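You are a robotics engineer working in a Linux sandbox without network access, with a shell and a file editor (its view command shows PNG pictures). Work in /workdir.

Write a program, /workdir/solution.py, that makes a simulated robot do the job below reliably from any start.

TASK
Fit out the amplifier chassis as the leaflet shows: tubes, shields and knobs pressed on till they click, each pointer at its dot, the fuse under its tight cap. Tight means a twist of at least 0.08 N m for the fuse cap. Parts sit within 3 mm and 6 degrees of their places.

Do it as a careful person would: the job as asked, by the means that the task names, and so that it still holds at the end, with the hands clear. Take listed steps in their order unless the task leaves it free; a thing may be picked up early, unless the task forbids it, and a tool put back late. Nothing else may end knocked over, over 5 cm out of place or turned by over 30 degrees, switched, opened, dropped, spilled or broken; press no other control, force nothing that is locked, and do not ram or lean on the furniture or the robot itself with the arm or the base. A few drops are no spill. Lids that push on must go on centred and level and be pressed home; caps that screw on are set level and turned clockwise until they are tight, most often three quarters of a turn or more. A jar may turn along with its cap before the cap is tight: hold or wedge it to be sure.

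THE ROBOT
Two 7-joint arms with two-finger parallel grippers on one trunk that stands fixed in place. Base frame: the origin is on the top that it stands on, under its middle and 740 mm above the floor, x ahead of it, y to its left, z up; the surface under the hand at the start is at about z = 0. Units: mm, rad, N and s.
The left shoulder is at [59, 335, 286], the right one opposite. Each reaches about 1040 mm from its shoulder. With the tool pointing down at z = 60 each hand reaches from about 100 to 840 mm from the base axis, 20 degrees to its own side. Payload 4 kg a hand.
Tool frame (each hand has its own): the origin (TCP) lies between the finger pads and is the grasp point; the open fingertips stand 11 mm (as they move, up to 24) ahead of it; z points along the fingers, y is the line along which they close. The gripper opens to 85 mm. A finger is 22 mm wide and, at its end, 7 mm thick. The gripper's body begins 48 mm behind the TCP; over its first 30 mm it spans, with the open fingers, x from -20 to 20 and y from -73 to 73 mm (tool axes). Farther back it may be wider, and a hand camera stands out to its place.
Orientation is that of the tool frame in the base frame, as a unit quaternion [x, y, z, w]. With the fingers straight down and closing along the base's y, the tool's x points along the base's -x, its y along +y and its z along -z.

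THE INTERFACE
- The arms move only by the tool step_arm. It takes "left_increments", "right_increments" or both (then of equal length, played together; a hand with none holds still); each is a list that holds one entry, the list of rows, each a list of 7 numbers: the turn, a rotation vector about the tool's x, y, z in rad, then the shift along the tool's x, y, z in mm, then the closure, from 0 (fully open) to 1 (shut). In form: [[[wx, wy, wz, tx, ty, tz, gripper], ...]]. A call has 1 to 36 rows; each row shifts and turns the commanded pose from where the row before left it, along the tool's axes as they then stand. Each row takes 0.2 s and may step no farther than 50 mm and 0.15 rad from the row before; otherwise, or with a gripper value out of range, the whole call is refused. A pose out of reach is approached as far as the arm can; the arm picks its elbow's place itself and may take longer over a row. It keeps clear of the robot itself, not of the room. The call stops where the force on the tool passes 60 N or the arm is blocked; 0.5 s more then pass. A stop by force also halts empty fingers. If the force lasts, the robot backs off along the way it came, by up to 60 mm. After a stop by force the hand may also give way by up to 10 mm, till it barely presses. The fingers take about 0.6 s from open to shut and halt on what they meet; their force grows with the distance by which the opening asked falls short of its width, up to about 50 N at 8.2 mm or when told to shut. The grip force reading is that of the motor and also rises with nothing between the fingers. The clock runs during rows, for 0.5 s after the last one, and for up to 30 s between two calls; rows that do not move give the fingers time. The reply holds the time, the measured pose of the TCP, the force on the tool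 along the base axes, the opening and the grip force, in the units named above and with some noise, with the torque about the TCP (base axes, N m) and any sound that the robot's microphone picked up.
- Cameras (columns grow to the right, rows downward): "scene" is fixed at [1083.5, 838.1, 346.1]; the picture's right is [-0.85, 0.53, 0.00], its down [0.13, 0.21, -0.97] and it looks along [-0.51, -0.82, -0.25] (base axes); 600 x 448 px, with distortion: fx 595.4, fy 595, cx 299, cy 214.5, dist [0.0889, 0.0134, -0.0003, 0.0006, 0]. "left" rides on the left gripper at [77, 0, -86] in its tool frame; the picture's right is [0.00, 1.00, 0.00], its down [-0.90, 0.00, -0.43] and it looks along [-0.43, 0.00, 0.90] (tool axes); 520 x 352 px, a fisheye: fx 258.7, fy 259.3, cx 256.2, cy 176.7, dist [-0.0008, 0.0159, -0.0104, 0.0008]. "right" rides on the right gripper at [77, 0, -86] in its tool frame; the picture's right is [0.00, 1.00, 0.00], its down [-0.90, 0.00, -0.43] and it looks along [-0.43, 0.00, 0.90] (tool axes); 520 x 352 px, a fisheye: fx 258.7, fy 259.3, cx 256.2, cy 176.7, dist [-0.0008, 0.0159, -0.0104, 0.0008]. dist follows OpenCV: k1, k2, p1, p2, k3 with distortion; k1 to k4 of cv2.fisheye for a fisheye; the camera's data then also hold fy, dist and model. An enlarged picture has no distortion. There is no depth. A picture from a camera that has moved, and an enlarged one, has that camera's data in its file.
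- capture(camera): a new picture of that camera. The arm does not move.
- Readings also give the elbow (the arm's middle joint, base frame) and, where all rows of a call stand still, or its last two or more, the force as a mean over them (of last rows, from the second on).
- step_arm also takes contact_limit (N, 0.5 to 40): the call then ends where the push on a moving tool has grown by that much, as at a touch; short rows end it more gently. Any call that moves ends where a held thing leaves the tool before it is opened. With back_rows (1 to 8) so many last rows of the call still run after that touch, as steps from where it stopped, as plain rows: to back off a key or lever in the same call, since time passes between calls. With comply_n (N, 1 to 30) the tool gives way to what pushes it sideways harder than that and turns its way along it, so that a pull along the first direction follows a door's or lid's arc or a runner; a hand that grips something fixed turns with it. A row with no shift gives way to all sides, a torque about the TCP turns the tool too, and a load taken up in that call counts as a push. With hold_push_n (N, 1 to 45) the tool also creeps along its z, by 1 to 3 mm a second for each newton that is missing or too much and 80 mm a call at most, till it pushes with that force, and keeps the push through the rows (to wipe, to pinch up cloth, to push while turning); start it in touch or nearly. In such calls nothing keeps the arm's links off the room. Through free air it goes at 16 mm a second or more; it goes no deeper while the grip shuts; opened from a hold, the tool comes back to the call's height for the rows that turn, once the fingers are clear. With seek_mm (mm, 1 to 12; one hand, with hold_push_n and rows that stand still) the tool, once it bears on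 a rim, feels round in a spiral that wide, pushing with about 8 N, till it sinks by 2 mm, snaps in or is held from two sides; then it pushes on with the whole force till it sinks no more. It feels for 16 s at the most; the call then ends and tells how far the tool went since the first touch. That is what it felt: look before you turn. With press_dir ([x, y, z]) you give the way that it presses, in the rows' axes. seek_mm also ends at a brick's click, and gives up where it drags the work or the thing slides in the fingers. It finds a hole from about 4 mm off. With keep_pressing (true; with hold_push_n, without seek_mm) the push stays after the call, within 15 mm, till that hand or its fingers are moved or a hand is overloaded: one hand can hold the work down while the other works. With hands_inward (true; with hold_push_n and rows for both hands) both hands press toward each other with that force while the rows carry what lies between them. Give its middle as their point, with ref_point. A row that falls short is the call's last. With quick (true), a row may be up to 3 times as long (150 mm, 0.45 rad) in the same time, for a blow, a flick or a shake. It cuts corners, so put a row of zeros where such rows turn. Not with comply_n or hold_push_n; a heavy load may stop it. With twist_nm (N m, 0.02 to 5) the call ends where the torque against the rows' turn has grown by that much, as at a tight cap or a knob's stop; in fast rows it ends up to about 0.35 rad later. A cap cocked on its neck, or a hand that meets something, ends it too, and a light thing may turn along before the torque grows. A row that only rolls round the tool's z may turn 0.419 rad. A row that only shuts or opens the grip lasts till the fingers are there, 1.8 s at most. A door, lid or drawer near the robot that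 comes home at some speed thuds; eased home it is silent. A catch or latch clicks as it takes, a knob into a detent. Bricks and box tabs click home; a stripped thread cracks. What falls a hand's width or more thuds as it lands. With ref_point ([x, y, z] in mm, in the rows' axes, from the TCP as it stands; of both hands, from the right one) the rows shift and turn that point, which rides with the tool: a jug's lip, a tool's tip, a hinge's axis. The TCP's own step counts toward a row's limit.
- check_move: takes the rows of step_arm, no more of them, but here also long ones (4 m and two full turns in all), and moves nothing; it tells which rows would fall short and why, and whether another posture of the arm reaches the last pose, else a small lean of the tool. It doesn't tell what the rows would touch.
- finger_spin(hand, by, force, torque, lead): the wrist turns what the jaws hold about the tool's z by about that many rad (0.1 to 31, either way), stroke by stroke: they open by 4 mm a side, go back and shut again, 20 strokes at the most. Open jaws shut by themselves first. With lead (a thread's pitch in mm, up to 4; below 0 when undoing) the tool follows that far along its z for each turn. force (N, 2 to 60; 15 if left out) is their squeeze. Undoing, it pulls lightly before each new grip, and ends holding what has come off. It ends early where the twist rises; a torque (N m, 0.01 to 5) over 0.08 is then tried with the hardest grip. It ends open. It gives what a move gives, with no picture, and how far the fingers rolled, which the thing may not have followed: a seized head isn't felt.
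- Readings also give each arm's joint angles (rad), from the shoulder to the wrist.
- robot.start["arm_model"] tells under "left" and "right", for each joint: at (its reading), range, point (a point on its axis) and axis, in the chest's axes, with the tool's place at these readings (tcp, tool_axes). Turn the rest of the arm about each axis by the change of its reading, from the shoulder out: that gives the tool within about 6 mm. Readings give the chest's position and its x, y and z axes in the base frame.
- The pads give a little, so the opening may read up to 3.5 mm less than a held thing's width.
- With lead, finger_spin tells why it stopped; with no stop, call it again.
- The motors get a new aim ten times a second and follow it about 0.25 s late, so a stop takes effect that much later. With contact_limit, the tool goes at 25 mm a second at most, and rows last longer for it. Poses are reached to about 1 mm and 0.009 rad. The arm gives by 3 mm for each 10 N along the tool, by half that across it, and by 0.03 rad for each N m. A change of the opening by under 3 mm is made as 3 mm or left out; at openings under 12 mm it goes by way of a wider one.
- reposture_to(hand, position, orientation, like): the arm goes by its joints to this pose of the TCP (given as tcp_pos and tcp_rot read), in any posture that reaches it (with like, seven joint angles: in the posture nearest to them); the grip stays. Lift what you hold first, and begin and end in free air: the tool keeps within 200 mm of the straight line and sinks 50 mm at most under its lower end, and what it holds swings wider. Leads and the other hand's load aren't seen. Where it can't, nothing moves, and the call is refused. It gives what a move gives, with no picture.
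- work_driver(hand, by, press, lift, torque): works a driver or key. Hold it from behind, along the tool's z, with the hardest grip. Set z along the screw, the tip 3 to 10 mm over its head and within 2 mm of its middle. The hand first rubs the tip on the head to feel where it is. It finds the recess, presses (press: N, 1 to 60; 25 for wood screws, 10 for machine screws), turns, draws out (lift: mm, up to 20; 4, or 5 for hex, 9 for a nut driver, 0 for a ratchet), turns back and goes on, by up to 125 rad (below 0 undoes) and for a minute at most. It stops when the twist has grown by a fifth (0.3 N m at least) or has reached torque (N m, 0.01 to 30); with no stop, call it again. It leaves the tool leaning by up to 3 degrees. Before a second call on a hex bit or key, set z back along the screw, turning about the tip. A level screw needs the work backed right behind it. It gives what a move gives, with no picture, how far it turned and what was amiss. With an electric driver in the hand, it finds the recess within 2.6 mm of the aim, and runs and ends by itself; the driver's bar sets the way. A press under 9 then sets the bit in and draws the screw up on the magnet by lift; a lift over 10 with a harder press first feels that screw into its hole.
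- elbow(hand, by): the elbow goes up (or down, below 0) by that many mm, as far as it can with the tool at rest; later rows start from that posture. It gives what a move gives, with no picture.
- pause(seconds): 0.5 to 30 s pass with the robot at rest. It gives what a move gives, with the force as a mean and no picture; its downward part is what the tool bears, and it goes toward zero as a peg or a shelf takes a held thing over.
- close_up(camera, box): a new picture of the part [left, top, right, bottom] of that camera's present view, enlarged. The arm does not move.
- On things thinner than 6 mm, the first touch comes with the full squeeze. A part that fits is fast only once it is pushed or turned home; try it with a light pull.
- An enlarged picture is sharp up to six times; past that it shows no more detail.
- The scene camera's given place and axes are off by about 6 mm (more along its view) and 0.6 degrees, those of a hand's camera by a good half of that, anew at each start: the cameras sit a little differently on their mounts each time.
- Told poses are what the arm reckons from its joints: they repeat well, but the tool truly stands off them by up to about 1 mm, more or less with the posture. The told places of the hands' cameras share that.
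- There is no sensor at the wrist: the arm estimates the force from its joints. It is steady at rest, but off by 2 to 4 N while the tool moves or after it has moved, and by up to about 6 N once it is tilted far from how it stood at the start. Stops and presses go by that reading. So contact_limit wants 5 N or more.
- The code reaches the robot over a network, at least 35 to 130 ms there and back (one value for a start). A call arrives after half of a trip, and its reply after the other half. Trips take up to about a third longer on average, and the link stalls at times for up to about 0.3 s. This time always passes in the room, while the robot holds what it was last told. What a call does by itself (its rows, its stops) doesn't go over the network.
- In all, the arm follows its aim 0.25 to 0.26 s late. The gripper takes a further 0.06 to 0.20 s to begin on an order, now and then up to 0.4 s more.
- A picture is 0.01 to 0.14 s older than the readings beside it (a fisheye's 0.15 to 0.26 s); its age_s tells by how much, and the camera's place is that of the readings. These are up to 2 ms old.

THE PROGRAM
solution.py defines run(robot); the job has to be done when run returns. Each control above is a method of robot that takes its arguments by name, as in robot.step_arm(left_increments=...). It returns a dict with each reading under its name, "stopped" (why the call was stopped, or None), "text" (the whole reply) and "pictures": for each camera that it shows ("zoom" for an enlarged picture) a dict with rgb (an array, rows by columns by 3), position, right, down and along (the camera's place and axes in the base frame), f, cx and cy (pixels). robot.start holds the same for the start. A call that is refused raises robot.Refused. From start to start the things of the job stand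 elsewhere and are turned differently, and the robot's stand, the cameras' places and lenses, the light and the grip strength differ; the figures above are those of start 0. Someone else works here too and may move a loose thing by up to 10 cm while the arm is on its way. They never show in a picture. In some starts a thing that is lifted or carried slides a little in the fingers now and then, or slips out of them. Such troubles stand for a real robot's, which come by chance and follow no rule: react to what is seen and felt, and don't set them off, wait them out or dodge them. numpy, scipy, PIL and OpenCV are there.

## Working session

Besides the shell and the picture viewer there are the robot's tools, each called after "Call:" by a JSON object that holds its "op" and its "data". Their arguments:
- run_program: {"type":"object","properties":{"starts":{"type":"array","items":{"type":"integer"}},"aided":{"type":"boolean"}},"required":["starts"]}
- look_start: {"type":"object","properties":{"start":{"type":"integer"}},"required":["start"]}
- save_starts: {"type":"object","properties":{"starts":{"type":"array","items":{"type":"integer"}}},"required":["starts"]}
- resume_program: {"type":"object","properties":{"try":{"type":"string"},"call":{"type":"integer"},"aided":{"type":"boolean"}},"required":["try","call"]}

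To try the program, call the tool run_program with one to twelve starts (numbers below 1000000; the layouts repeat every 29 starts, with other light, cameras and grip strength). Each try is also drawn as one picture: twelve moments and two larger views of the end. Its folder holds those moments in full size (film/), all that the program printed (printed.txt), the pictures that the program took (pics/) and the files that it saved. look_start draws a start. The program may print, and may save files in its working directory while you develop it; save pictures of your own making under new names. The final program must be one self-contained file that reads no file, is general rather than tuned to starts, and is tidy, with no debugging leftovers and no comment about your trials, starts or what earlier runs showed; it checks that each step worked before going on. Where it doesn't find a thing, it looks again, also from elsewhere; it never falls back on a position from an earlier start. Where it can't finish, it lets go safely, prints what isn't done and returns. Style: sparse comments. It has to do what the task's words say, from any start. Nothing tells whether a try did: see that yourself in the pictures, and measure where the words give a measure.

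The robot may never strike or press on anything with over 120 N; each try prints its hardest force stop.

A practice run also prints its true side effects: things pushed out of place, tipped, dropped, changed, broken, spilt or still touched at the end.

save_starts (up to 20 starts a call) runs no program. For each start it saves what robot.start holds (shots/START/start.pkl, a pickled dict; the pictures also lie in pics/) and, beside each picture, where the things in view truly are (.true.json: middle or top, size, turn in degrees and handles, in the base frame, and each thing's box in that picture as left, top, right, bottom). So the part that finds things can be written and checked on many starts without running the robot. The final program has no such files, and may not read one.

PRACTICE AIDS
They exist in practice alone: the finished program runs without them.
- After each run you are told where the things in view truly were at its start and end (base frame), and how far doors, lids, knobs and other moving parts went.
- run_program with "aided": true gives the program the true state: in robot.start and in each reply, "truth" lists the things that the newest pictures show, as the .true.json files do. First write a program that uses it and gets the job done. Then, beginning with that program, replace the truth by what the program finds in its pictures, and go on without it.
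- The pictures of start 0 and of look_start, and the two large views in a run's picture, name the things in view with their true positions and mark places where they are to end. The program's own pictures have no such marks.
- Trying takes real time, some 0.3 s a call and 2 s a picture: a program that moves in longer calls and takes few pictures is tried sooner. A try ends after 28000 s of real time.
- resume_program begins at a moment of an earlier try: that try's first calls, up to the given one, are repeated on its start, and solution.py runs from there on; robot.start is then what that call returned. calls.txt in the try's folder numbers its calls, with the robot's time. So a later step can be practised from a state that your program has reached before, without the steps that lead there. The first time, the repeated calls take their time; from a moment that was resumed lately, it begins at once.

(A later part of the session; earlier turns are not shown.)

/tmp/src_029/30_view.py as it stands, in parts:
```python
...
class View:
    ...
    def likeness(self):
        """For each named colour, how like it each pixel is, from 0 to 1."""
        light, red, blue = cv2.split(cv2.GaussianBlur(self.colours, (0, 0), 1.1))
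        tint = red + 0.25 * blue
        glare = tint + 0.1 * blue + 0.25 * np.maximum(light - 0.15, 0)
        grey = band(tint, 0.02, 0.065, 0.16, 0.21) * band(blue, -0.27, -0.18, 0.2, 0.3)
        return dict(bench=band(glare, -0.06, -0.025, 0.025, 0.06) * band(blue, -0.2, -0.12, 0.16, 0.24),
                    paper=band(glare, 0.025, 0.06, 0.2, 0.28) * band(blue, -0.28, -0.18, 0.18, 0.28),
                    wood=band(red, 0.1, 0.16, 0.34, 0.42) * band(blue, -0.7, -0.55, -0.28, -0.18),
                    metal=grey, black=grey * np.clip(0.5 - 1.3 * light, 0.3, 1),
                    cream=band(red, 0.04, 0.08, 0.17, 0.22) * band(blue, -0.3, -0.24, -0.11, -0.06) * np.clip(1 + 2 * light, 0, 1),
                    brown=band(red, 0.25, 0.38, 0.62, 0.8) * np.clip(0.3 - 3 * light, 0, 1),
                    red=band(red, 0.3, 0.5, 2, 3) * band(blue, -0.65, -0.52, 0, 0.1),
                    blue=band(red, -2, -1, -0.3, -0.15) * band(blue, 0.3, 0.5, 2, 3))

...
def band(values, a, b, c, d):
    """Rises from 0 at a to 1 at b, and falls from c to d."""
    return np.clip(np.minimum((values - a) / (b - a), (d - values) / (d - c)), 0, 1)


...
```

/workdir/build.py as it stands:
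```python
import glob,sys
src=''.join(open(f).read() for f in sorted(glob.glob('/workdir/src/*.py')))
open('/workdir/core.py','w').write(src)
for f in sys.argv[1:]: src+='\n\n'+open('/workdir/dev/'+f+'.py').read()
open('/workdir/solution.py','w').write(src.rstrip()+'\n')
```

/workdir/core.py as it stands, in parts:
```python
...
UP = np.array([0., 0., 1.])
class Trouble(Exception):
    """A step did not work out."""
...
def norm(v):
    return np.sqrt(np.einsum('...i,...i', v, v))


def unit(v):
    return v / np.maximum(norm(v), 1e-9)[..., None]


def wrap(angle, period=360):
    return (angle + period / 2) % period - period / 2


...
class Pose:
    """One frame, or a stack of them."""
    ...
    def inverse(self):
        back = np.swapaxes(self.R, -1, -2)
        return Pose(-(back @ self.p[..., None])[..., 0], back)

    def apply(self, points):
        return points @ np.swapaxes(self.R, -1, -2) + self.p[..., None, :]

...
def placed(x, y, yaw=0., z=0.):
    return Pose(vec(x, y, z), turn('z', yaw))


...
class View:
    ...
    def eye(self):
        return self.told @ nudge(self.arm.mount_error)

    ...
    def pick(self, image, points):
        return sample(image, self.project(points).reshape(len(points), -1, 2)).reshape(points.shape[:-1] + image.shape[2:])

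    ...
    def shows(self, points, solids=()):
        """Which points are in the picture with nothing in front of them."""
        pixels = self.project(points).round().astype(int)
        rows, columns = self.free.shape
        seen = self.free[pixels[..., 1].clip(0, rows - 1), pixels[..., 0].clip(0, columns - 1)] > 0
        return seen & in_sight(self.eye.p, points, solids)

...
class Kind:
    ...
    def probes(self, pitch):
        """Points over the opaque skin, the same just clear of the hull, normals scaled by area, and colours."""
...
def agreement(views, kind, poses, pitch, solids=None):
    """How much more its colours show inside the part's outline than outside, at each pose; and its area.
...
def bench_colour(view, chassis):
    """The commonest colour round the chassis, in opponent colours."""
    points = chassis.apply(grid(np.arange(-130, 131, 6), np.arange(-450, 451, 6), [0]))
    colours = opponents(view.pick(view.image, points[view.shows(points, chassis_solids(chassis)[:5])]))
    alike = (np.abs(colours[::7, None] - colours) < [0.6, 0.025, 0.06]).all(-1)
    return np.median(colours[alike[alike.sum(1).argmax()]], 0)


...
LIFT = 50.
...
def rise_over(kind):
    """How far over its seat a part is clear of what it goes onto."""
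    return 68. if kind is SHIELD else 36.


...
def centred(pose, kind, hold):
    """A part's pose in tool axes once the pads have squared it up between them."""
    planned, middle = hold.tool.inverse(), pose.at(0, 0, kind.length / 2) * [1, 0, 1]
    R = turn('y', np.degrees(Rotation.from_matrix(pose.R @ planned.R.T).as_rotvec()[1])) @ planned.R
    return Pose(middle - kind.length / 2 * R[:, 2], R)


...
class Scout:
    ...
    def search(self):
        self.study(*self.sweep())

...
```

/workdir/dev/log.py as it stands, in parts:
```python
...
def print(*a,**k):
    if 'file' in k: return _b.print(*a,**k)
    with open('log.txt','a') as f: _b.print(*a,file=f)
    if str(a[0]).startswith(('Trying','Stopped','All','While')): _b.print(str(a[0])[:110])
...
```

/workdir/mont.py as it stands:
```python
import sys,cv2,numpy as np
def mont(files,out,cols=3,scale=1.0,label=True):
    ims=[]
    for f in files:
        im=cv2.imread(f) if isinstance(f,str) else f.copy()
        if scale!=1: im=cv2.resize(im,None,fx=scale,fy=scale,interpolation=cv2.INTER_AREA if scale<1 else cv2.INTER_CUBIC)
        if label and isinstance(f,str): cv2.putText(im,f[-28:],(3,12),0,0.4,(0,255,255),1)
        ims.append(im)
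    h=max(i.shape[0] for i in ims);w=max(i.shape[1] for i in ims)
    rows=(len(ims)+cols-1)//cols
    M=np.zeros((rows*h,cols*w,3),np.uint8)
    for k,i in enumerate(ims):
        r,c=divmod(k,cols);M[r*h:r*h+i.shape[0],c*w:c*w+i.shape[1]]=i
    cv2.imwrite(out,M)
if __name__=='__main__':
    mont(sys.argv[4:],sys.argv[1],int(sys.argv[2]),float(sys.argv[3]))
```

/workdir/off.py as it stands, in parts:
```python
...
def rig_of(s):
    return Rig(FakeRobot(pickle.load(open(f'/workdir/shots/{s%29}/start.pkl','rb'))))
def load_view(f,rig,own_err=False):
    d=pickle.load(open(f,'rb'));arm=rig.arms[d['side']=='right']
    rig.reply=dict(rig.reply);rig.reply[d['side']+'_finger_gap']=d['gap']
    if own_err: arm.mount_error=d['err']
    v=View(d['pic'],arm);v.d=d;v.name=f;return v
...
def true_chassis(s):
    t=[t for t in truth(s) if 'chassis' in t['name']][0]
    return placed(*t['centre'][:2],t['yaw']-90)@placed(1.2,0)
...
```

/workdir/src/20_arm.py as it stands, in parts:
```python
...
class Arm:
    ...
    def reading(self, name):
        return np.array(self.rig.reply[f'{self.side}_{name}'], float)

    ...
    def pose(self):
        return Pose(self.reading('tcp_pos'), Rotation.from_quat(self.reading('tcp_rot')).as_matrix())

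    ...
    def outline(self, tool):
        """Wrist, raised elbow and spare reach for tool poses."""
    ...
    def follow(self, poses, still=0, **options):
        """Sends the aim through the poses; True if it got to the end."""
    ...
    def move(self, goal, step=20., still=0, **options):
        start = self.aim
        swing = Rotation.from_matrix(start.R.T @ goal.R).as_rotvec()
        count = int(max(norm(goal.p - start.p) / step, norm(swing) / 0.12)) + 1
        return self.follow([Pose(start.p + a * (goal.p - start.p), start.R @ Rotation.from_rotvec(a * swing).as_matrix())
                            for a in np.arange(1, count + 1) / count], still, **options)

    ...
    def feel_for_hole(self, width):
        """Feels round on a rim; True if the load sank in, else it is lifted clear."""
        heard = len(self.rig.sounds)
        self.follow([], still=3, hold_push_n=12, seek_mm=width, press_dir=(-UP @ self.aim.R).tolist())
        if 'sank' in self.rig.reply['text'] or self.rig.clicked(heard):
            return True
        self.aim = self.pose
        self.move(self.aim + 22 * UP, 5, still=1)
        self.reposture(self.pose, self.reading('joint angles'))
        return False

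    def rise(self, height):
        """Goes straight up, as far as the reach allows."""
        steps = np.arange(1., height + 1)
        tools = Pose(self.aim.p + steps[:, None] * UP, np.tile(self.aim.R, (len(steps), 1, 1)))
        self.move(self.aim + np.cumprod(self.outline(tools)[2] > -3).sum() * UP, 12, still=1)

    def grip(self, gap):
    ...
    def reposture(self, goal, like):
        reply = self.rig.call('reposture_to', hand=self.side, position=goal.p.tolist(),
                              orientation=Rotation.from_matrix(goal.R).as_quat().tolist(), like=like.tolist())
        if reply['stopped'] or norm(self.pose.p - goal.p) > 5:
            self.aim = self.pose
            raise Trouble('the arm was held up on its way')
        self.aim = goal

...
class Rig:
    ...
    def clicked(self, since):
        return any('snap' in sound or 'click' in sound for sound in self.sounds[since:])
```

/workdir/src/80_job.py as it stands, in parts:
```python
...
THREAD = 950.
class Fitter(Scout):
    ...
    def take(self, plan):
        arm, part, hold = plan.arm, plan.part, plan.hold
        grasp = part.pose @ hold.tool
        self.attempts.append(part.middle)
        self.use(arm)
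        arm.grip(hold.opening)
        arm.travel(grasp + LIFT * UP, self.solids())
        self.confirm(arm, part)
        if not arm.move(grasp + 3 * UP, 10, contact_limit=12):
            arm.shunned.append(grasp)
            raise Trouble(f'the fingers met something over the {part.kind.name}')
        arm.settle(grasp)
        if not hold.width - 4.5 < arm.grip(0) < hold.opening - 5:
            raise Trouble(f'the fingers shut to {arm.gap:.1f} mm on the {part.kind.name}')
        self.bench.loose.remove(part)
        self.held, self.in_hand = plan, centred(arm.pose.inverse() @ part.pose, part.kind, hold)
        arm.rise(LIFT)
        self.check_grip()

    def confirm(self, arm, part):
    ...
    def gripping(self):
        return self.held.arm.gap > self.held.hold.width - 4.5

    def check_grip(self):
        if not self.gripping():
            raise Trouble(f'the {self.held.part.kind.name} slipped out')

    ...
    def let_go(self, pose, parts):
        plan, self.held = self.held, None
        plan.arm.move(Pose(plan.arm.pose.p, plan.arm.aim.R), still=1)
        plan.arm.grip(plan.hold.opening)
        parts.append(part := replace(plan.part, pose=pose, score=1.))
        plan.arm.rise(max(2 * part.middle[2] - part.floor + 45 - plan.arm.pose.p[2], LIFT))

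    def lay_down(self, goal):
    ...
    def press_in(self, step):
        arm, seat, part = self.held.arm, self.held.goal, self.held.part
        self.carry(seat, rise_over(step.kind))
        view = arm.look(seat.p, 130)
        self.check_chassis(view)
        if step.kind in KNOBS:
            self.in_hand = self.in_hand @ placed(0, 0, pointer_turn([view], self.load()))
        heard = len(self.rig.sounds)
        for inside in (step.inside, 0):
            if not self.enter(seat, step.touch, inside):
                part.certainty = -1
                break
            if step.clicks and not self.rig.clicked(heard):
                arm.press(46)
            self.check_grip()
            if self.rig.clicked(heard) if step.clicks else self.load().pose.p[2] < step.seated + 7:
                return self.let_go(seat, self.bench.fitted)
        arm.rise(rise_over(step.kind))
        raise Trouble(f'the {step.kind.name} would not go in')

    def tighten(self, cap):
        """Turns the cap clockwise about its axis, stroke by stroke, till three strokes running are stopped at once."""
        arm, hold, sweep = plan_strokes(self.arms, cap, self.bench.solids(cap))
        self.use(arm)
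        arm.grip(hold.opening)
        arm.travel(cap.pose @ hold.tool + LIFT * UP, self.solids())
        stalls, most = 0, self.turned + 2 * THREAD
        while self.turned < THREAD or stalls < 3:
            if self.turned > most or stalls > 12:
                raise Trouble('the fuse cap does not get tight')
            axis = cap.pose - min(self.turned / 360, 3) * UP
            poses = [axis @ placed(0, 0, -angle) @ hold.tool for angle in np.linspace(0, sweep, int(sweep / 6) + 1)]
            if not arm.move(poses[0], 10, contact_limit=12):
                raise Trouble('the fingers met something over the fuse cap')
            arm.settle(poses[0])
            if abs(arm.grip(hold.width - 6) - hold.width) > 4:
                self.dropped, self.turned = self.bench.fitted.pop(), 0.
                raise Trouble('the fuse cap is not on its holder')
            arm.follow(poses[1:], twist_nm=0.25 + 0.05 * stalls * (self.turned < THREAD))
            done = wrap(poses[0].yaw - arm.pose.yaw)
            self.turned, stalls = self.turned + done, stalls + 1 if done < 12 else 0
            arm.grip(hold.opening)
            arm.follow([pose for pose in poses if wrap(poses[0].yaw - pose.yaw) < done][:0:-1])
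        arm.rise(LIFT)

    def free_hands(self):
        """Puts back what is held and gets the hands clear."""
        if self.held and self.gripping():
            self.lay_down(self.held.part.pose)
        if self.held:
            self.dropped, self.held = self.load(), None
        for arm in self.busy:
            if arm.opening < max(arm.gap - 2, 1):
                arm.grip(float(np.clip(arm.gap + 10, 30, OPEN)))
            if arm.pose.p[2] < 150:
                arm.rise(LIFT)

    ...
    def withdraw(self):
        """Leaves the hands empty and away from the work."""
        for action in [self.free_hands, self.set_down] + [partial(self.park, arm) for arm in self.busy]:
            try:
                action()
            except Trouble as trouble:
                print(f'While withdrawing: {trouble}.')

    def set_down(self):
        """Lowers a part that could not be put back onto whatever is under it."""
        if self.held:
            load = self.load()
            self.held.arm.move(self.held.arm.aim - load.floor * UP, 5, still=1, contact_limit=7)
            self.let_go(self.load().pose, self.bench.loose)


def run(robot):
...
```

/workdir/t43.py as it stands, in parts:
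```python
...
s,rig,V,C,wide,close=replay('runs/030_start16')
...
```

```bash
cd /workdir && sed -n '366,386p' runs/030_start15/moves.txt | cut -c1-175; echo; for s in 14:617,627 16:508,519 19:474,490; do st=${s%%:*}; r=${s##*:}; a=${r%%,*}; b=${r##*,}; echo "-- $st"; awk -v a=$a -v b=$b '$1>=a && $1<=b' runs/030_start$st/moves.txt | sed 's/q \[[^]]*\]//' | cut -c1-215; done
```

```text
441 repo l 751.0 [594.6, 350.0, 141.5] e [-0.1, -0.3, -0.2] F [-0.5, 1.7, -0.6] Mz 0.09 gap 26.0 q [-0.1, 0.5, -0.0, 1.8, -0.3, 0.5, 0.8] ('dq', 0.01) 
442 step l 751.8 [594.8, 350.1, 141.2] e [0.1, -0.2, -0.5] F [-0.4, 1.6, -0.5] Mz 0.1 gap 26.0 q [-0.1, 0.5, -0.0, 1.8, -0.3, 0.5, 0.8]  
444 step l 753.5 [594.7, 350.7, 113.8] e [0.0, 0.4, -0.9] F [-1.3, 1.3, 1.1] Mz 0.0 gap 26.0 q [-0.2, 0.6, -0.0, 1.8, -0.4, 0.5, 0.8]  
445 step l 754.5 [594.9, 350.5, 114.3] e [0.2, 0.2, -0.4] F [-1.2, 1.4, 1.1] Mz 0.02 gap 26.0 q [-0.2, 0.6, -0.0, 1.8, -0.4, 0.5, 0.8]  
446 step l 756.0 [595.0, 350.6, 106.3] e [0.3, 0.3, 3.2] F [-1.0, 1.4, 1.4] Mz 0.13 gap 25.5 q [-0.2, 0.6, -0.0, 1.8, -0.4, 0.4, 0.8]  ["stopped in row 5 (left hand): the forc
447 step l 773.2 [594.2, 350.8, 106.0] e [-0.8, 0.2, -0.3] F [5.8, 1.1, 9.2] Mz -0.02 gap 25.5 q [-0.2, 0.6, -0.1, 1.9, -0.4, 0.4, 0.9]  ['the left tool went since the first t
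448 step l 774.9 [586.8, 349.3, 106.0] e [-7.4, -1.5, -22.0] F [6.9, -1.2, -24.1] Mz 0.2 gap 25.3 q [-0.2, 0.6, -0.1, 1.9, -0.3, 0.4, 0.8]  
449 repo l 775.8 [586.8, 349.3, 106.0] e [0.0, 0.0, 0.0] F [0.7, 0.9, -1.4] Mz 0.12 gap 25.3 q [-0.2, 0.6, -0.1, 1.9, -0.3, 0.4, 0.8] ('dq', 0.0) 
450 step l 777.1 [587.0, 349.1, 106.0] e [-7.7, -1.2, -8.7] F [-0.5, 0.9, -0.5] Mz -0.12 gap 25.3 q [-0.2, 0.6, -0.1, 1.8, -0.3, 0.4, 0.8]  ["stopped in row 2 (left hand): the
451 step l 794.2 [586.6, 349.0, 105.9] e [-0.4, -0.1, -0.1] F [6.2, 2.5, 5.8] Mz 0.12 gap 25.3 q [-0.2, 0.6, -0.1, 1.9, -0.3, 0.4, 0.8]  ['the left tool went since the first t
452 step l 796.0 [577.7, 347.1, 105.9] e [-8.9, -1.9, -22.0] F [5.3, 2.0, -27.8] Mz 0.06 gap 25.3 q [-0.2, 0.6, -0.1, 1.9, -0.3, 0.4, 0.8]  
453 repo l 796.8 [577.6, 347.1, 105.9] e [-0.1, 0.0, 0.0] F [-1.2, 0.8, -3.2] Mz 0.03 gap 25.3 q [-0.2, 0.6, -0.1, 1.9, -0.3, 0.4, 0.8] ('dq', 0.0) 
454 step l 798.0 [577.6, 347.0, 105.9] e [-17.1, -3.3, -8.8] F [-2.0, 1.8, -2.1] Mz -0.0 gap 25.3 q [-0.2, 0.6, -0.1, 1.9, -0.3, 0.4, 0.8]  ["stopped in row 2 (left hand): the
455 step l 815.2 [577.0, 347.1, 105.6] e [-0.6, 0.1, -0.3] F [-0.9, 0.8, 8.8] Mz 0.09 gap 25.3 q [-0.3, 0.6, -0.1, 1.9, -0.3, 0.4, 0.8]  ['the left tool went since the first t
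456 step l 816.9 [571.2, 345.8, 105.7] e [-5.8, -1.3, -21.9] F [4.4, -0.6, -25.9] Mz 0.09 gap 25.3 q [-0.2, 0.6, -0.1, 1.9, -0.3, 0.4, 0.8]  
457 repo l 817.8 [571.2, 345.7, 105.7] e [0.0, -0.1, 0.0] F [-2.0, 0.4, -2.8] Mz -0.07 gap 25.3 q [-0.2, 0.6, -0.1, 1.9, -0.3, 0.4, 0.8] ('dq', 0.01) 
458 step l 819.1 [565.4, 350.0, 122.2] e [-5.8, 4.2, -19.5] F [0.1, 7.6, -38.0] Mz -0.0 gap 25.3 q [-0.2, 0.5, -0.1, 1.9, -0.3, 0.5, 0.8]  
459 repo l 823.0 [736.6, 766.4, 106.3] e [25.2, -27.1, 22.6] F [14.7, -27.0, 12.8] Mz 0.06 gap 25.3 q [-0.6, 1.2, 0.0, 0.6, -0.1, 1.0, 0.1] ('dq', 0.05) ['heard: thud, thud']
460 repo l 823.8 [736.5, 766.4, 106.2] e [25.1, -27.1, 22.5] F [14.6, -27.0, 12.5] Mz 0.07 gap 25.3 q [-0.6, 1.2, 0.0, 0.6, -0.1, 1.0, 0.1] ('dq', 0.05) 
461 repo l 824.5 [736.5, 766.4, 106.2] e [25.1, -27.1, 22.5] F [14.7, -27.0, 12.3] Mz 0.1 gap 25.3 q [-0.6, 1.1, 0.0, 0.6, -0.1, 1.0, 0.1] ('dq', 0.05) 
462 repo l 825.3 [736.5, 766.4, 106.1] e [25.1, -27.1, 22.4] F [14.7, -26.9, 12.3] Mz 0.09 gap 25.3 q [-0.6, 1.1, 0.0, 0.6, -0.1, 1.0, 0.1] ('dq', 0.05) 

-- 14
618 step l 1101.6 [712.8, -55.6, 114.9] e [0.1, 0.1, -0.1] F [1.0, -0.8, 1.3] Mz -0.03 gap 25.5   
619 step l 1102.5 [712.8, -55.7, 114.9] e [0.1, 0.0, -0.1] F [1.0, -0.7, 1.3] Mz -0.04 gap 25.5   
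620 step l 1104.3 [712.9, -55.9, 106.4] e [0.2, -0.2, 3.3] F [-2.7, 1.2, 5.4] Mz -0.1 gap 25.5   
621 step l 1121.2 [712.6, -55.9, 106.3] e [-0.1, -0.2, 3.2] F [2.3, 1.4, 8.7] Mz 0.1 gap 25.3   ['the left tool went since the first touch: [-0.3, 0.0, -0.1]']
622 step l 1123.0 [712.8, -56.0, 106.3] e [0.2, -0.1, -22.0] F [13.8, -5.4, -14.5] Mz 0.04 gap 25.3   
623 repo l 1123.8 [712.8, -56.0, 106.3] e [0.0, 0.0, 0.0] F [1.8, -0.7, 0.6] Mz 0.0 gap 25.3  ('dq', 0.0) 
624 step l 1125.1 [712.9, -56.0, 106.3] e [0.2, -0.3, -8.7] F [-0.3, 0.5, 0.4] Mz -0.02 gap 25.3   ["stopped in row 1 (left hand): the force on the tool changed by as much as was asked; the commanded pose now lies o
625 step l 1135.3 [712.4, -55.8, 106.1] e [-0.5, 0.2, -0.2] F [1.3, -0.8, 0.4] Mz -0.17 gap 25.3   ['the left tool went since the first touch: [-0.6, 0.3, 0.0]', 'stopped in row 3 (left hand): it sank and bears agai
626 step l 1136.3 [712.4, -55.8, 106.1] e [0.0, 0.0, 0.0] F [1.1, -0.6, 0.5] Mz -0.18 gap 25.3   
627 step l 1137.2 [712.3, -55.8, 105.9] e [-0.1, 0.0, -0.2] F [0.7, -0.4, 0.3] Mz -0.17 gap 34.1   
-- 16
508 step l 841.7 [732.9, -96.4, 115.0] e [-0.1, 0.2, -0.5] F [-0.8, -0.1, -0.4] Mz -0.13 gap 25.5   
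509 step l 842.7 [733.1, -96.4, 115.6] e [0.1, 0.2, 0.1] F [-0.9, -0.1, -0.3] Mz -0.14 gap 25.5   
510 step l 844.4 [733.6, -96.9, 110.2] e [0.6, -0.3, 6.8] F [-0.3, 0.1, 1.9] Mz -0.0 gap 25.5   ["stopped in row 6 (left hand): the force on the tool changed by as much as was asked; the commanded pose now lies on t
511 step l 861.6 [738.3, -101.1, 109.5] e [4.7, -4.2, -0.7] F [-1.8, 7.0, 8.3] Mz 0.0 gap 25.5   ['the left tool went since the first touch: [3.9, -3.7, -0.7]']
512 step l 863.3 [736.2, -105.7, 124.9] e [-2.1, -4.6, -6.6] F [-0.6, 0.2, -0.3] Mz 0.01 gap 25.5   
513 repo l 864.1 [736.1, -106.0, 125.0] e [-0.1, -0.3, 0.1] F [-0.7, 0.1, -0.2] Mz 0.01 gap 25.5  ('dq', 0.0) 
514 step l 865.3 [732.9, -96.1, 115.8] e [-0.1, 0.5, 0.3] F [0.3, -0.6, 0.2] Mz 0.04 gap 25.5   
515 step l 866.3 [733.0, -96.6, 115.3] e [0.0, -0.0, -0.2] F [0.3, -0.6, 0.2] Mz 0.04 gap 25.5   
516 step l 868.2 [733.5, -96.9, 110.3] e [0.5, -0.3, 6.6] F [-1.9, -1.3, 1.0] Mz -0.02 gap 25.5   ["stopped in row 6 (left hand): the force on the tool changed by as much as was asked; the commanded pose now lies on
517 step l 878.9 [732.6, -96.7, 105.9] e [-0.9, 0.2, -4.4] F [-0.9, -0.7, 0.8] Mz -0.02 gap 25.1   ['the left tool went since the first touch: [-1.1, 0.3, -4.7]', 'stopped in row 3 (left hand): it sank and bears aga
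518 step l 879.8 [732.6, -96.7, 105.9] e [0.0, 0.0, 0.0] F [-0.7, -0.8, 0.7] Mz -0.01 gap 25.1   
519 step l 880.8 [732.5, -96.6, 105.7] e [-0.1, 0.1, -0.2] F [-0.9, -1.0, 0.3] Mz 0.01 gap 33.8   
-- 19
474 step l 834.9 [648.0, 242.4, 113.7] e [-0.0, 0.3, 0.3] F [0.1, -1.1, 1.8] Mz -0.25 gap 25.9   
475 step l 836.6 [648.2, 242.5, 104.2] e [0.2, 0.4, 3.1] F [2.5, -1.3, 1.3] Mz -0.22 gap 25.9   ["stopped in row 5 (left hand): the force on the tool changed by as much as was asked; the commanded pose now lies on t
476 step l 853.9 [647.4, 242.2, 104.0] e [-0.8, -0.3, -0.2] F [8.6, 2.9, 4.8] Mz -0.12 gap 25.9   ['the left tool went since the first touch: [-0.7, -0.3, -0.2]']
477 step l 855.7 [641.3, 238.6, 119.3] e [-6.1, -3.6, -6.7] F [3.6, 0.7, -0.8] Mz -0.05 gap 25.9   
478 repo l 856.5 [641.6, 238.6, 119.5] e [0.3, 0.0, 0.2] F [3.2, 0.4, -0.3] Mz -0.05 gap 25.9  ('dq', 0.0) 
479 step l 857.5 [647.9, 241.9, 112.4] e [-0.1, -0.2, -1.0] F [2.3, -0.7, 0.1] Mz -0.24 gap 25.9   
480 step l 858.5 [648.0, 242.0, 113.1] e [-0.0, -0.1, -0.3] F [2.3, -0.7, 0.2] Mz -0.24 gap 25.9   
481 step l 860.2 [647.8, 241.9, 107.3] e [-0.2, -0.2, 5.6] F [2.0, -1.1, 0.5] Mz -0.27 gap 25.9   ["stopped in row 6 (left hand): the force on the tool changed by as much as was asked; the commanded pose now lies on
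482 step l 877.6 [647.0, 242.0, 103.9] e [-0.8, 0.1, -3.4] F [5.5, -1.4, 7.5] Mz -0.13 gap 25.9   ['the left tool went since the first touch: [-0.7, -0.2, -0.1]']
483 step l 879.4 [642.7, 240.4, 119.3] e [-4.3, -1.6, -6.6] F [0.9, -1.1, -0.7] Mz -0.39 gap 25.9   
484 repo l 880.3 [642.7, 240.5, 119.2] e [0.0, 0.1, -0.1] F [1.0, -1.1, -0.7] Mz -0.39 gap 25.9  ('dq', 0.0) 
485 step l 881.2 [647.8, 242.2, 113.0] e [-0.2, 0.1, -0.4] F [1.2, -2.5, -1.0] Mz -0.38 gap 25.9   
486 step l 882.2 [647.8, 242.2, 113.0] e [-0.2, 0.1, -0.4] F [1.3, -2.6, -0.7] Mz -0.36 gap 25.9   
487 step l 884.1 [648.6, 242.1, 107.7] e [0.6, -0.0, 5.9] F [-0.1, -2.7, -1.5] Mz -0.27 gap 25.9   ["stopped in row 6 (left hand): the force on the tool changed by as much as was asked; the commanded pose now lies o
488 step l 895.2 [647.4, 242.5, 103.7] e [-1.2, 0.4, -4.0] F [1.2, -3.2, -2.4] Mz -0.22 gap 25.5   ['the left tool went since the first touch: [-1.1, 0.4, -4.0]', 'stopped in row 3 (left hand): it sank and bears aga
489 step l 896.3 [647.4, 242.5, 103.7] e [0.0, 0.0, 0.0] F [1.1, -2.9, -2.3] Mz -0.19 gap 25.5   
490 step l 897.3 [647.4, 242.5, 103.7] e [0.0, 0.0, 0.0] F [1.5, -3.0, -2.3] Mz -0.27 gap 34.4   
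```

```bash
cd /workdir && cat > t44.py <<'E'
import sys,glob,re
for d in sorted(glob.glob('runs/02[89]*')+glob.glob('runs/03*')):
    L=[l for l in open(d+'/log.txt') if 'stroke' in l]
    if not L: continue
    out=[];tot=0
    for l in L:
        w=l.split();tot+=int(w[1]);m=re.search(r'\[\((\S+), (\S+)\)\]',l)
        out.append(f"{w[1]}{'' if w[2]=='True' else '*'}")
    print(d[5:],tot,' '.join(out))
E
python3 t44.py; grep stroke runs/030_start17/log.txt | sed -n '12,22p' | cut -c1-150; grep -h "twist" runs/030_start17/moves.txt | sed -n '1,3p' | cut -c1-420
```

```text
028_start0 1096 90 90 65* 90 39* 90 90 90 90 90 90 90 81* 11*
028_start1 1092 90 90 90 72* 90 90 90 90 90 89 90 54* 67*
028_start2 1079 90 90 90 90 90 90 90 90 90 90 90 85* 4*
028_start5 1091 8* 90 90 89 5* 90 90 89 90 90 90 90 90 89* 1*
029_start10 1075 90 90 90 90 90 90 90 90 90 90 90 82* 3*
029_start12 500 37* 90 90 90 90 52* 51*
029_start3 1088 90 90 90 90 90 90 90 90 90 90 90 90 5* 3*
029_start6 645 90 37* 90 90 90 90 90 14* 54*
030_start13 1085 90 90 90 90 90 90 90 90 90 90 90 89* 3* 1* 2*
030_start14 1118 90 90 90 90 90 90 90 33* 90 91 90 90 42* 9* 3* 12* 9* 10* 9*
030_start16 1122 90 90 26* 90 90 90 90 90 90 90 90 90 72* 11* 12* 11*
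030_start17 1572 90 90 76* 90 90 90 90 90 90 90 90 90 19* 5* 20* 16* 15* 9* 18* 7* 15* 16* 17* 7* 15* 4* 16* 17* 14* 5* 16* 8* 17* 10* 22* 15* 15* 14* 18* 15* 17* 4* 17* 20* 14* 18* 16* 3* 8* 4*
030_start18 1101 90 90 75* 90 90 90 90 90 90 90 29* 90 89* 2* 3* 3*
030_start19 1093 90 90 90 90 90 90 40* 90 90 90 90 90 56* 2* 1* 4*
030_start20 1136 90 90 90 90 90 37* 90 90 90 90 90 90 55* 4* 5* 27* 6* 6* 6*
   stroke 90 True [ 0.33 -0.1   0.16] [(81.0, -133.0)]
   stroke 19 False [ 0.73 -0.26 -0.07] [(81.0, -143.0)]
   stroke 5 False [ 0.3  -0.28  0.01] [(81.0, -144.0)]
   stroke 20 False [ 0.35 -0.35 -0.15] [(81.0, -146.0)]
   stroke 16 False [ 0.59 -0.46 -0.05] [(81.0, -148.0)]
   stroke 15 False [ 0.66 -0.37 -0.05] [(81.0, -148.0)]
   stroke 9 False [0.61 0.19 0.06] [(81.0, -145.0)]
   stroke 18 False [ 0.4  -0.36 -0.01] [(81.0, -148.0)]
   stroke 7 False [ 0.65 -0.32 -0.03] [(81.0, -144.0)]
   stroke 15 False [ 0.52 -0.21  0.04] [(81.0, -148.0)]
   stroke 16 False [ 0.29 -0.39  0.04] [(81.0, -147.0)]
```

```bash
cd /workdir && cp -r src /tmp/src_030 && python3 - <<'E'
import re
def sub(f,a,b):
    s=open(f).read(); assert s.count(a)==1,(f,a,s.count(a)); open(f,'w').write(s.replace(a,b))
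A='src/20_arm.py';J='src/80_job.py'
sub(A,'''        """Feels round on a rim; True if the load sank in, else it is lifted clear."""
        heard = len(self.rig.sounds)
        self.follow([], still=3, hold_push_n=12, seek_mm=width, press_dir=(-UP @ self.aim.R).tolist())
        if 'sank' in self.rig.reply['text'] or self.rig.clicked(heard):
            return True
        self.aim = self.pose
        self.move(self.aim + 22 * UP, 5, still=1)
        self.reposture(self.pose, self.reading('joint angles'))
        return False

    def rise(self, height):
        """Goes straight up, as far as the reach allows."""
        steps = np.arange(1., height + 1)
        tools = Pose(self.aim.p + steps[:, None] * UP, np.tile(self.aim.R, (len(steps), 1, 1)))
        self.move(self.aim + np.cumprod(self.outline(tools)[2] > -3).sum() * UP, 12, still=1)
''','''        """Feels round on a rim; True if the load sank in or is held from all sides, else it is lifted clear."""
        heard, start = len(self.rig.sounds), self.pose.p
        self.follow([], still=3, hold_push_n=12, seek_mm=width, press_dir=(-UP @ self.aim.R).tolist())
        if 'sank' in self.rig.reply['text'] or self.rig.clicked(heard):
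            return True
        self.reposture(self.pose, self.reading('joint angles'))
        return norm((self.pose.p - start)[:2]) < 1.5 or not self.rise(15)

    def rise(self, height):
        """Goes straight up, as far as the reach allows; False if something holds the hand down."""
        steps, start = np.arange(1., height + 1), self.pose.p[2]
        tools = Pose(self.aim.p + steps[:, None] * UP, np.tile(self.aim.R, (len(steps), 1, 1)))
        goal = self.aim + np.cumprod(self.outline(tools)[2] > -3).sum() * UP
        return any(self.move(goal, 5, still=1, contact_limit=12) for _ in range(2)) or self.pose.p[2] > start + 4
''')
sub(J,'''        self.held, self.in_hand = plan, centred(arm.pose.inverse() @ part.pose, part.kind, hold)
        arm.rise(LIFT)
        self.check_grip()
''','''        self.in_hand = centred(arm.pose.inverse() @ part.pose, part.kind, hold)
        if not arm.rise(LIFT):
            raise Trouble(f'what was taken for a {part.kind.name} does not come up')
        self.held = plan
        self.check_grip()
''')
sub(J,'''        arm.rise(rise_over(step.kind))
        raise Trouble(f'the {step.kind.name} would not go in')
''','''        if arm.rise(rise_over(step.kind)):
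            raise Trouble(f'the {step.kind.name} would not go in')
        self.let_go(seat, self.bench.fitted)
''')
sub(J,'''till three strokes running are stopped at once."""''','''till several strokes running are stopped early."""''')
sub(J,'''        while self.turned < THREAD or stalls < 3:
            if self.turned > most or stalls > 12:
''','''        while stalls < (3 if self.turned > THREAD else 8):
            if self.turned > most:
''')
sub(J,'''            arm.follow(poses[1:], twist_nm=0.25 + 0.05 * stalls * (self.turned < THREAD))
            done = wrap(poses[0].yaw - arm.pose.yaw)
            self.turned, stalls = self.turned + done, stalls + 1 if done < 12 else 0
''','''            free = arm.follow(poses[1:], twist_nm=0.25 + 0.04 * stalls * (self.turned < THREAD))
            done = wrap(poses[0].yaw - arm.pose.yaw)
            self.turned, stalls = self.turned + done, 0 if free or done > 30 else stalls + 1
''')
sub(J,'''        """Puts back what is held and gets the hands clear."""
        if self.held and self.gripping():
            self.lay_down(self.held.part.pose)
        if self.held:
''','''        """Puts back what is held, or else lowers it onto whatever is under it, and gets the hands clear."""
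        try:
            if self.held and self.gripping():
                self.lay_down(self.held.part.pose)
        except Trouble:
            if self.held and self.gripping():
                self.held.arm.move(self.held.arm.aim - self.load().floor * UP, 5, still=1, contact_limit=7)
        if self.held:
''')
sub(J,'''[self.free_hands, self.set_down] +''','''[self.free_hands] +''')
sub(J,'''
    def set_down(self):
        """Lowers a part that could not be put back onto whatever is under it."""
        if self.held:
            load = self.load()
            self.held.arm.move(self.held.arm.aim - load.floor * UP, 5, still=1, contact_limit=7)
            self.let_go(self.load().pose, self.bench.loose)
''','')
E
python3 build.py hooks log; cat t43.py; cat t20.py
```

```text
from off import *
s,rig,V,C,wide,close=replay('runs/030_start16')
ims=[]
for i in (94,95,117,118,-4,-3):
    v=V[i];P=vec(600,273,19);im=bgr(v);u=v.project(P[None])[0].astype(int)
    pts=placed(600,273).apply(CREAM.probes(3)[0]);n=CREAM.probes(3)[2];f=(unit(v.eye.p-pts)*unit(n)).sum(1)>0.3
    top=f&(pts[:,2]>18.5);side=f&~top
    print(i,v.d['tag'],v.arm.side,'top',np.median(v.pick(v.colours,pts[top][None])[0],0),'side',np.median(v.pick(v.colours,pts[side][None])[0],0),agreement([v],CREAM,placed(600,273)[None],2.5,[])[0],pointer([v],Part(CREAM,placed(600,273))),v.arm.bench_colour,np.median(opponents(v.image).reshape(-1,3),0))
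    ims.append(im)
mont(ims,'v/m.png',3,0.6)
from off import *
import sys,time
for d in sys.argv[1:]:
    s,rig,V,C,wide,close=replay(d);t=time.time()
    B=Bench(C);B.find_leaflets(wide);B.find_rack(close);t1=time.time()
    B.take_stock(close,Sheet((320,900),C.p[1]+vec(-600,560),4));B.find_clutter(wide+close)
    T=true_parts(s%29);out=[];hit=set()
    for c in B.loose:
        i=min(range(len(T)),key=lambda i:norm(T[i][1]-c.middle));t=T[i];ok=t[0] is c.kind and t[2]==c.lying and norm(t[1]-c.middle)<7
        if ok: hit.add(i)
        else: out.append(f'FALSE {c.kind.name[:6]}{"L" if c.lying else "S"} {c.score:.2f} {c.middle.round()}')
    out+=[f'MISS {t[0].name[:6]}{t[1]}' for i,t in enumerate(T) if i not in hit]
    print(s,len(B.leaflets),round(time.time()-t1,1),*out)
    im=np.dstack([(B.clutter[0].away<1)*255,B.bare*90,B.covered(B.solids()[:len(B.fixtures)]+[x for p in B.loose for x in p.solids],0)*200]).astype(np.uint8)
    im[B.sheet.cell(B.free_places(Part(POWER,placed(0,0)),90).at(0,0,44))]=255
    cv2.imwrite(f'v/map{s}.png',im[::-1,::-1])
```

```bash
cd /workdir && export OMP_NUM_THREADS=1 OPENBLAS_NUM_THREADS=1 && cat > t45.py <<'E'
from off import *
import sys
rows=[]
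for d in sorted(glob.glob('runs/02[89]*')+glob.glob('runs/03*')+glob.glob('runs/014*')):
    s=int(d.split('start')[-1]);rig=rig_of(s);C=true_chassis(s%29)
    fs=sorted(glob.glob(d+'/v*.pkl'))
    for f in fs:
        dd=pickle.load(open(f,'rb'));arm=rig.arms[dd['side']=='right']
        T=[t for t in dd['truth'] or [] if t['name']=='cream pointer knob' and t['centre'][2]<12]
        if arm.bench_colour is None and dd['tag'] in('sweep',):
            v=load_view(f,rig);arm.bench_colour=bench_colour(v,C)
        if not T or dd['pic'].get('model')=='fisheye' or arm.bench_colour is None or not dd['err'].any(): continue
        v=load_view(f,rig,True);arm.mount=Pose(*dd['mount'])
        P=placed(*T[0]['centre'][:2]);pts=P.apply(CREAM.probes(2)[0]);n=CREAM.probes(2)[2]
        if not v.shows(pts).all() or norm(v.eye.p-P.p)>420: continue
        fc=(unit(v.eye.p-pts)*unit(n)).sum(1)>0.35;top=fc&(pts[:,2]>18.5)&(norm((pts-P.p)[:,:2])<9)
        col=v.pick(cv2.GaussianBlur(v.colours,(0,0),1.1),pts[top][None])[0]
        rows.append((s,dd['side'],*np.median(col,0),*np.median(v.pick(v.image,pts[top][None])[0],0),agreement([v],CREAM,P[None],2.5,[])[0][0],f))
pickle.dump(rows,open('v/cream.pkl','wb'))
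import itertools
for s,g in itertools.groupby(rows,lambda r:(r[0],r[1])):
    g=np.array([r[2:9] for r in g]);print(s,len(g),np.median(g,0).round(2),'min',g[:,6].min().round(2))
E
time python3 t45.py
```

```text
Traceback (most recent call last):
  File "/workdir/t45.py", line 17, in <module>
    col=v.pick(cv2.GaussianBlur(v.colours,(0,0),1.1),pts[top][None])[0]
        ~~~~~~^^^^^^^^^^^^^^^^^^^^^^^^^^^^^^^^^^^^^^^^^^^^^^^^^^^^^^
  File "/workdir/core.py", line 550, in pick
    return sample(image, self.project(points).reshape(len(points), -1, 2)).reshape(points.shape[:-1] + image.shape[2:])
           ~~~~~~^^^^^^^^^^^^^^^^^^^^^^^^^^^^^^^^^^^^^^^^^^^^^^^^^^^^^^^^^
  File "/workdir/core.py", line 485, in sample
    return cv2.remap(image, pixels[..., 0], pixels[..., 1], cv2.INTER_LINEAR, borderMode=cv2.BORDER_REPLICATE)
           ~~~~~~~~~^^^^^^^^^^^^^^^^^^^^^^^^^^^^^^^^^^^^^^^^^^^^^^^^^^^^^^^^^^^^^^^^^^^^^^^^^^^^^^^^^^^^^^^^^^
cv2.error: OpenCV(4.12.0) /io/opencv/modules/imgproc/src/imgwarp.cpp:1703: error: (-215:Assertion failed) !_map1.empty() in function 'remap'


real	0m10.256s
user	0m8.712s
sys	0m0.920s
```

```bash
cd /workdir && export OMP_NUM_THREADS=1 OPENBLAS_NUM_THREADS=1 && sed -i 's/^        col=v.pick/        if not top.any(): continue\n        col=v.pick/' t45.py && time python3 t45.py
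```

```text
(0, 'right') 1 [  0.45   0.06   0.03 194.3  171.31 137.47   0.  ] min 0.0
(0, 'left') 13 [  0.32   0.14  -0.19 179.4  141.99 100.38   0.65] min 0.02
(1, 'left') 11 [  0.31   0.11  -0.14 215.64 174.91 135.67   0.72] min -0.02
(2, 'left') 7 [  0.39   0.13  -0.18 208.86 168.79 109.85   0.78] min 0.2
(4, 'right') 1 [-0.64  0.1  -0.07 65.76 57.42 42.9   0.  ] min 0.0
(5, 'left') 3 [  0.39   0.14  -0.19 182.81 167.02 126.68   0.77] min 0.76
(5, 'right') 2 [  0.42   0.1   -0.03 192.49 176.77 152.54   0.02] min 0.0
(5, 'left') 12 [  0.35   0.14  -0.16 187.34 170.64 130.79   0.81] min 0.72
(10, 'right') 1 [  0.5   -0.02   0.1  250.47 249.52 215.51   0.  ] min 0.0
(10, 'left') 11 [  0.34   0.13  -0.16 222.73 179.8  125.66   0.79] min 0.74
(11, 'left') 3 [  0.39   0.13  -0.17 218.6  177.79 116.15   0.81] min 0.81
(11, 'right') 1 [-0.78  0.08  0.02 47.31 39.76 29.69  0.  ] min 0.0
(12, 'left') 4 [  0.34   0.13  -0.17 191.62 156.76 104.96   0.8 ] min 0.73
(12, 'right') 1 [-0.4   0.07 -0.01 85.7  72.37 53.84  0.04] min 0.04
(12, 'left') 7 [  0.3    0.13  -0.16 204.53 167.13 112.09   0.75] min 0.7
(3, 'left') 9 [  0.3    0.13  -0.17 183.34 148.85 100.11   0.8 ] min 0.61
(4, 'right') 1 [-0.7   0.09 -0.06 51.08 45.05 32.95 -0.  ] min -0.0
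(6, 'left') 12 [  0.38   0.12  -0.16 207.   168.64 111.23   0.77] min 0.23
(7, 'left') 6 [  0.34   0.13  -0.18 184.01 155.99 106.23   0.75] min 0.64
(8, 'left') 19 [  0.16   0.13  -0.18 162.41 126.29  80.22   0.6 ] min 0.0
(13, 'left') 14 [  0.38   0.13  -0.15 236.68 196.99 136.21   0.81] min 0.13
(14, 'left') 9 [  0.33   0.12  -0.15 207.34 172.49 116.31   0.79] min 0.74
(15, 'left') 6 [  0.36   0.13  -0.17 202.73 166.74 115.36   0.67] min -0.02
(16, 'left') 17 [  0.34   0.05  -0.1  253.95 223.82 158.74   0.57] min 0.21
(17, 'right') 1 [  0.3    0.11  -0.15 190.99 165.51 116.62   0.19] min 0.19
(17, 'left') 16 [  0.37   0.13  -0.16 219.42 187.55 129.     0.83] min 0.62
(18, 'right') 2 [  0.31   0.12  -0.18 190.21 152.77  99.9    0.44] min 0.2
(18, 'left') 8 [  0.35   0.14  -0.19 207.19 160.75 103.52   0.82] min 0.65
(19, 'left') 12 [  0.21   0.12  -0.15 194.79 166.25 117.02   0.67] min 0.0
(20, 'right') 2 [  0.26   0.04  -0.01 197.5  182.38 143.87   0.07] min 0.0
(20, 'left') 10 [  0.36   0.11  -0.15 239.07 206.41 141.67   0.67] min 0.55
real	0m12.017s
user	0m11.129s
sys	0m0.645s
```

```bash
cd /workdir && export OMP_NUM_THREADS=1 OPENBLAS_NUM_THREADS=1 && python3 - <<'E'
def sub(f,a,b):
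    s=open(f).read(); assert s.count(a)==1,(f,a,s.count(a)); open(f,'w').write(s.replace(a,b))
V='src/30_view.py'
sub(V,'''        return dict(bench=''','''        warm = np.maximum(band(red, 0.04, 0.08, 0.17, 0.22), band(self.image[..., 0], 236, 248, 256, 257) * (red < 0.17))
        return dict(bench=''')
sub(V,'''cream=band(red, 0.04, 0.08, 0.17, 0.22) * band(blue, -0.3, -0.24, -0.11, -0.06) * np.clip''','''cream=warm * band(blue + red / 2, -0.235, -0.175, -0.05, -0.005) * np.clip''')
E
python3 build.py hooks log; python3 t45.py | awk '{print $1,$2,$3,$(NF-3),$(NF-2),$NF}' | tr '\n' ';'; echo; (python3 t20.py runs/030_start1[3-6] > v/a.txt &  python3 t20.py runs/030_start1[7-9] runs/030_start20 > v/b.txt; wait); cat v/a.txt v/b.txt
```

```text
(0, 'right') 1 0. ] 0.0;(0, 'left') 13 100.38 0.64] 0.02;(1, 'left') 11 135.67 0.72] -0.03;(2, 'left') 7 109.85 0.79] 0.21;(4, 'right') 1 -0. ] -0.0;(5, 'left') 3 126.68 0.78] 0.76;(5, 'right') 2 152.54 0.03] 0.0;(5, 'left') 12 130.79 0.81] 0.72;(10, 'right') 1 -0. ] -0.0;(10, 'left') 11 125.66 0.79] 0.75;(11, 'left') 3 116.15 0.81] 0.81;(11, 'right') 1 0. ] 0.0;(12, 'left') 4 0.8 ] 0.72;(12, 'right') 1 53.84 0.04] 0.04;(12, 'left') 7 112.09 0.75] 0.71;(3, 'left') 9 0.8 ] 0.63;(4, 'right') 1 -0. ] -0.0;(6, 'left') 12 111.23 0.77] 0.25;(7, 'left') 6 106.23 0.75] 0.65;(8, 'left') 19 0.6 ] 0.0;(13, 'left') 14 136.21 0.82] 0.17;(14, 'left') 9 116.31 0.79] 0.74;(15, 'left') 6 115.36 0.67] -0.02;(16, 'left') 17 158.74 0.79] 0.63;(17, 'right') 1 116.62 0.22] 0.22;(17, 'left') 16 129. 0.85] 0.71;(18, 'right') 2 99.9 0.46] 0.22;(18, 'left') 8 103.52 0.82] 0.65;(19, 'left') 12 117.02 0.67] 0.0;(20, 'right') 2 143.87 0.06] 0.0;(20, 'left') 10 141.67 0.74] 0.56;
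13 2 8.8
14 2 9.1
15 2 7.2
16 2 6.4
17 2 8.8
18 2 7.5
19 2 7.2
20 2 8.1
```

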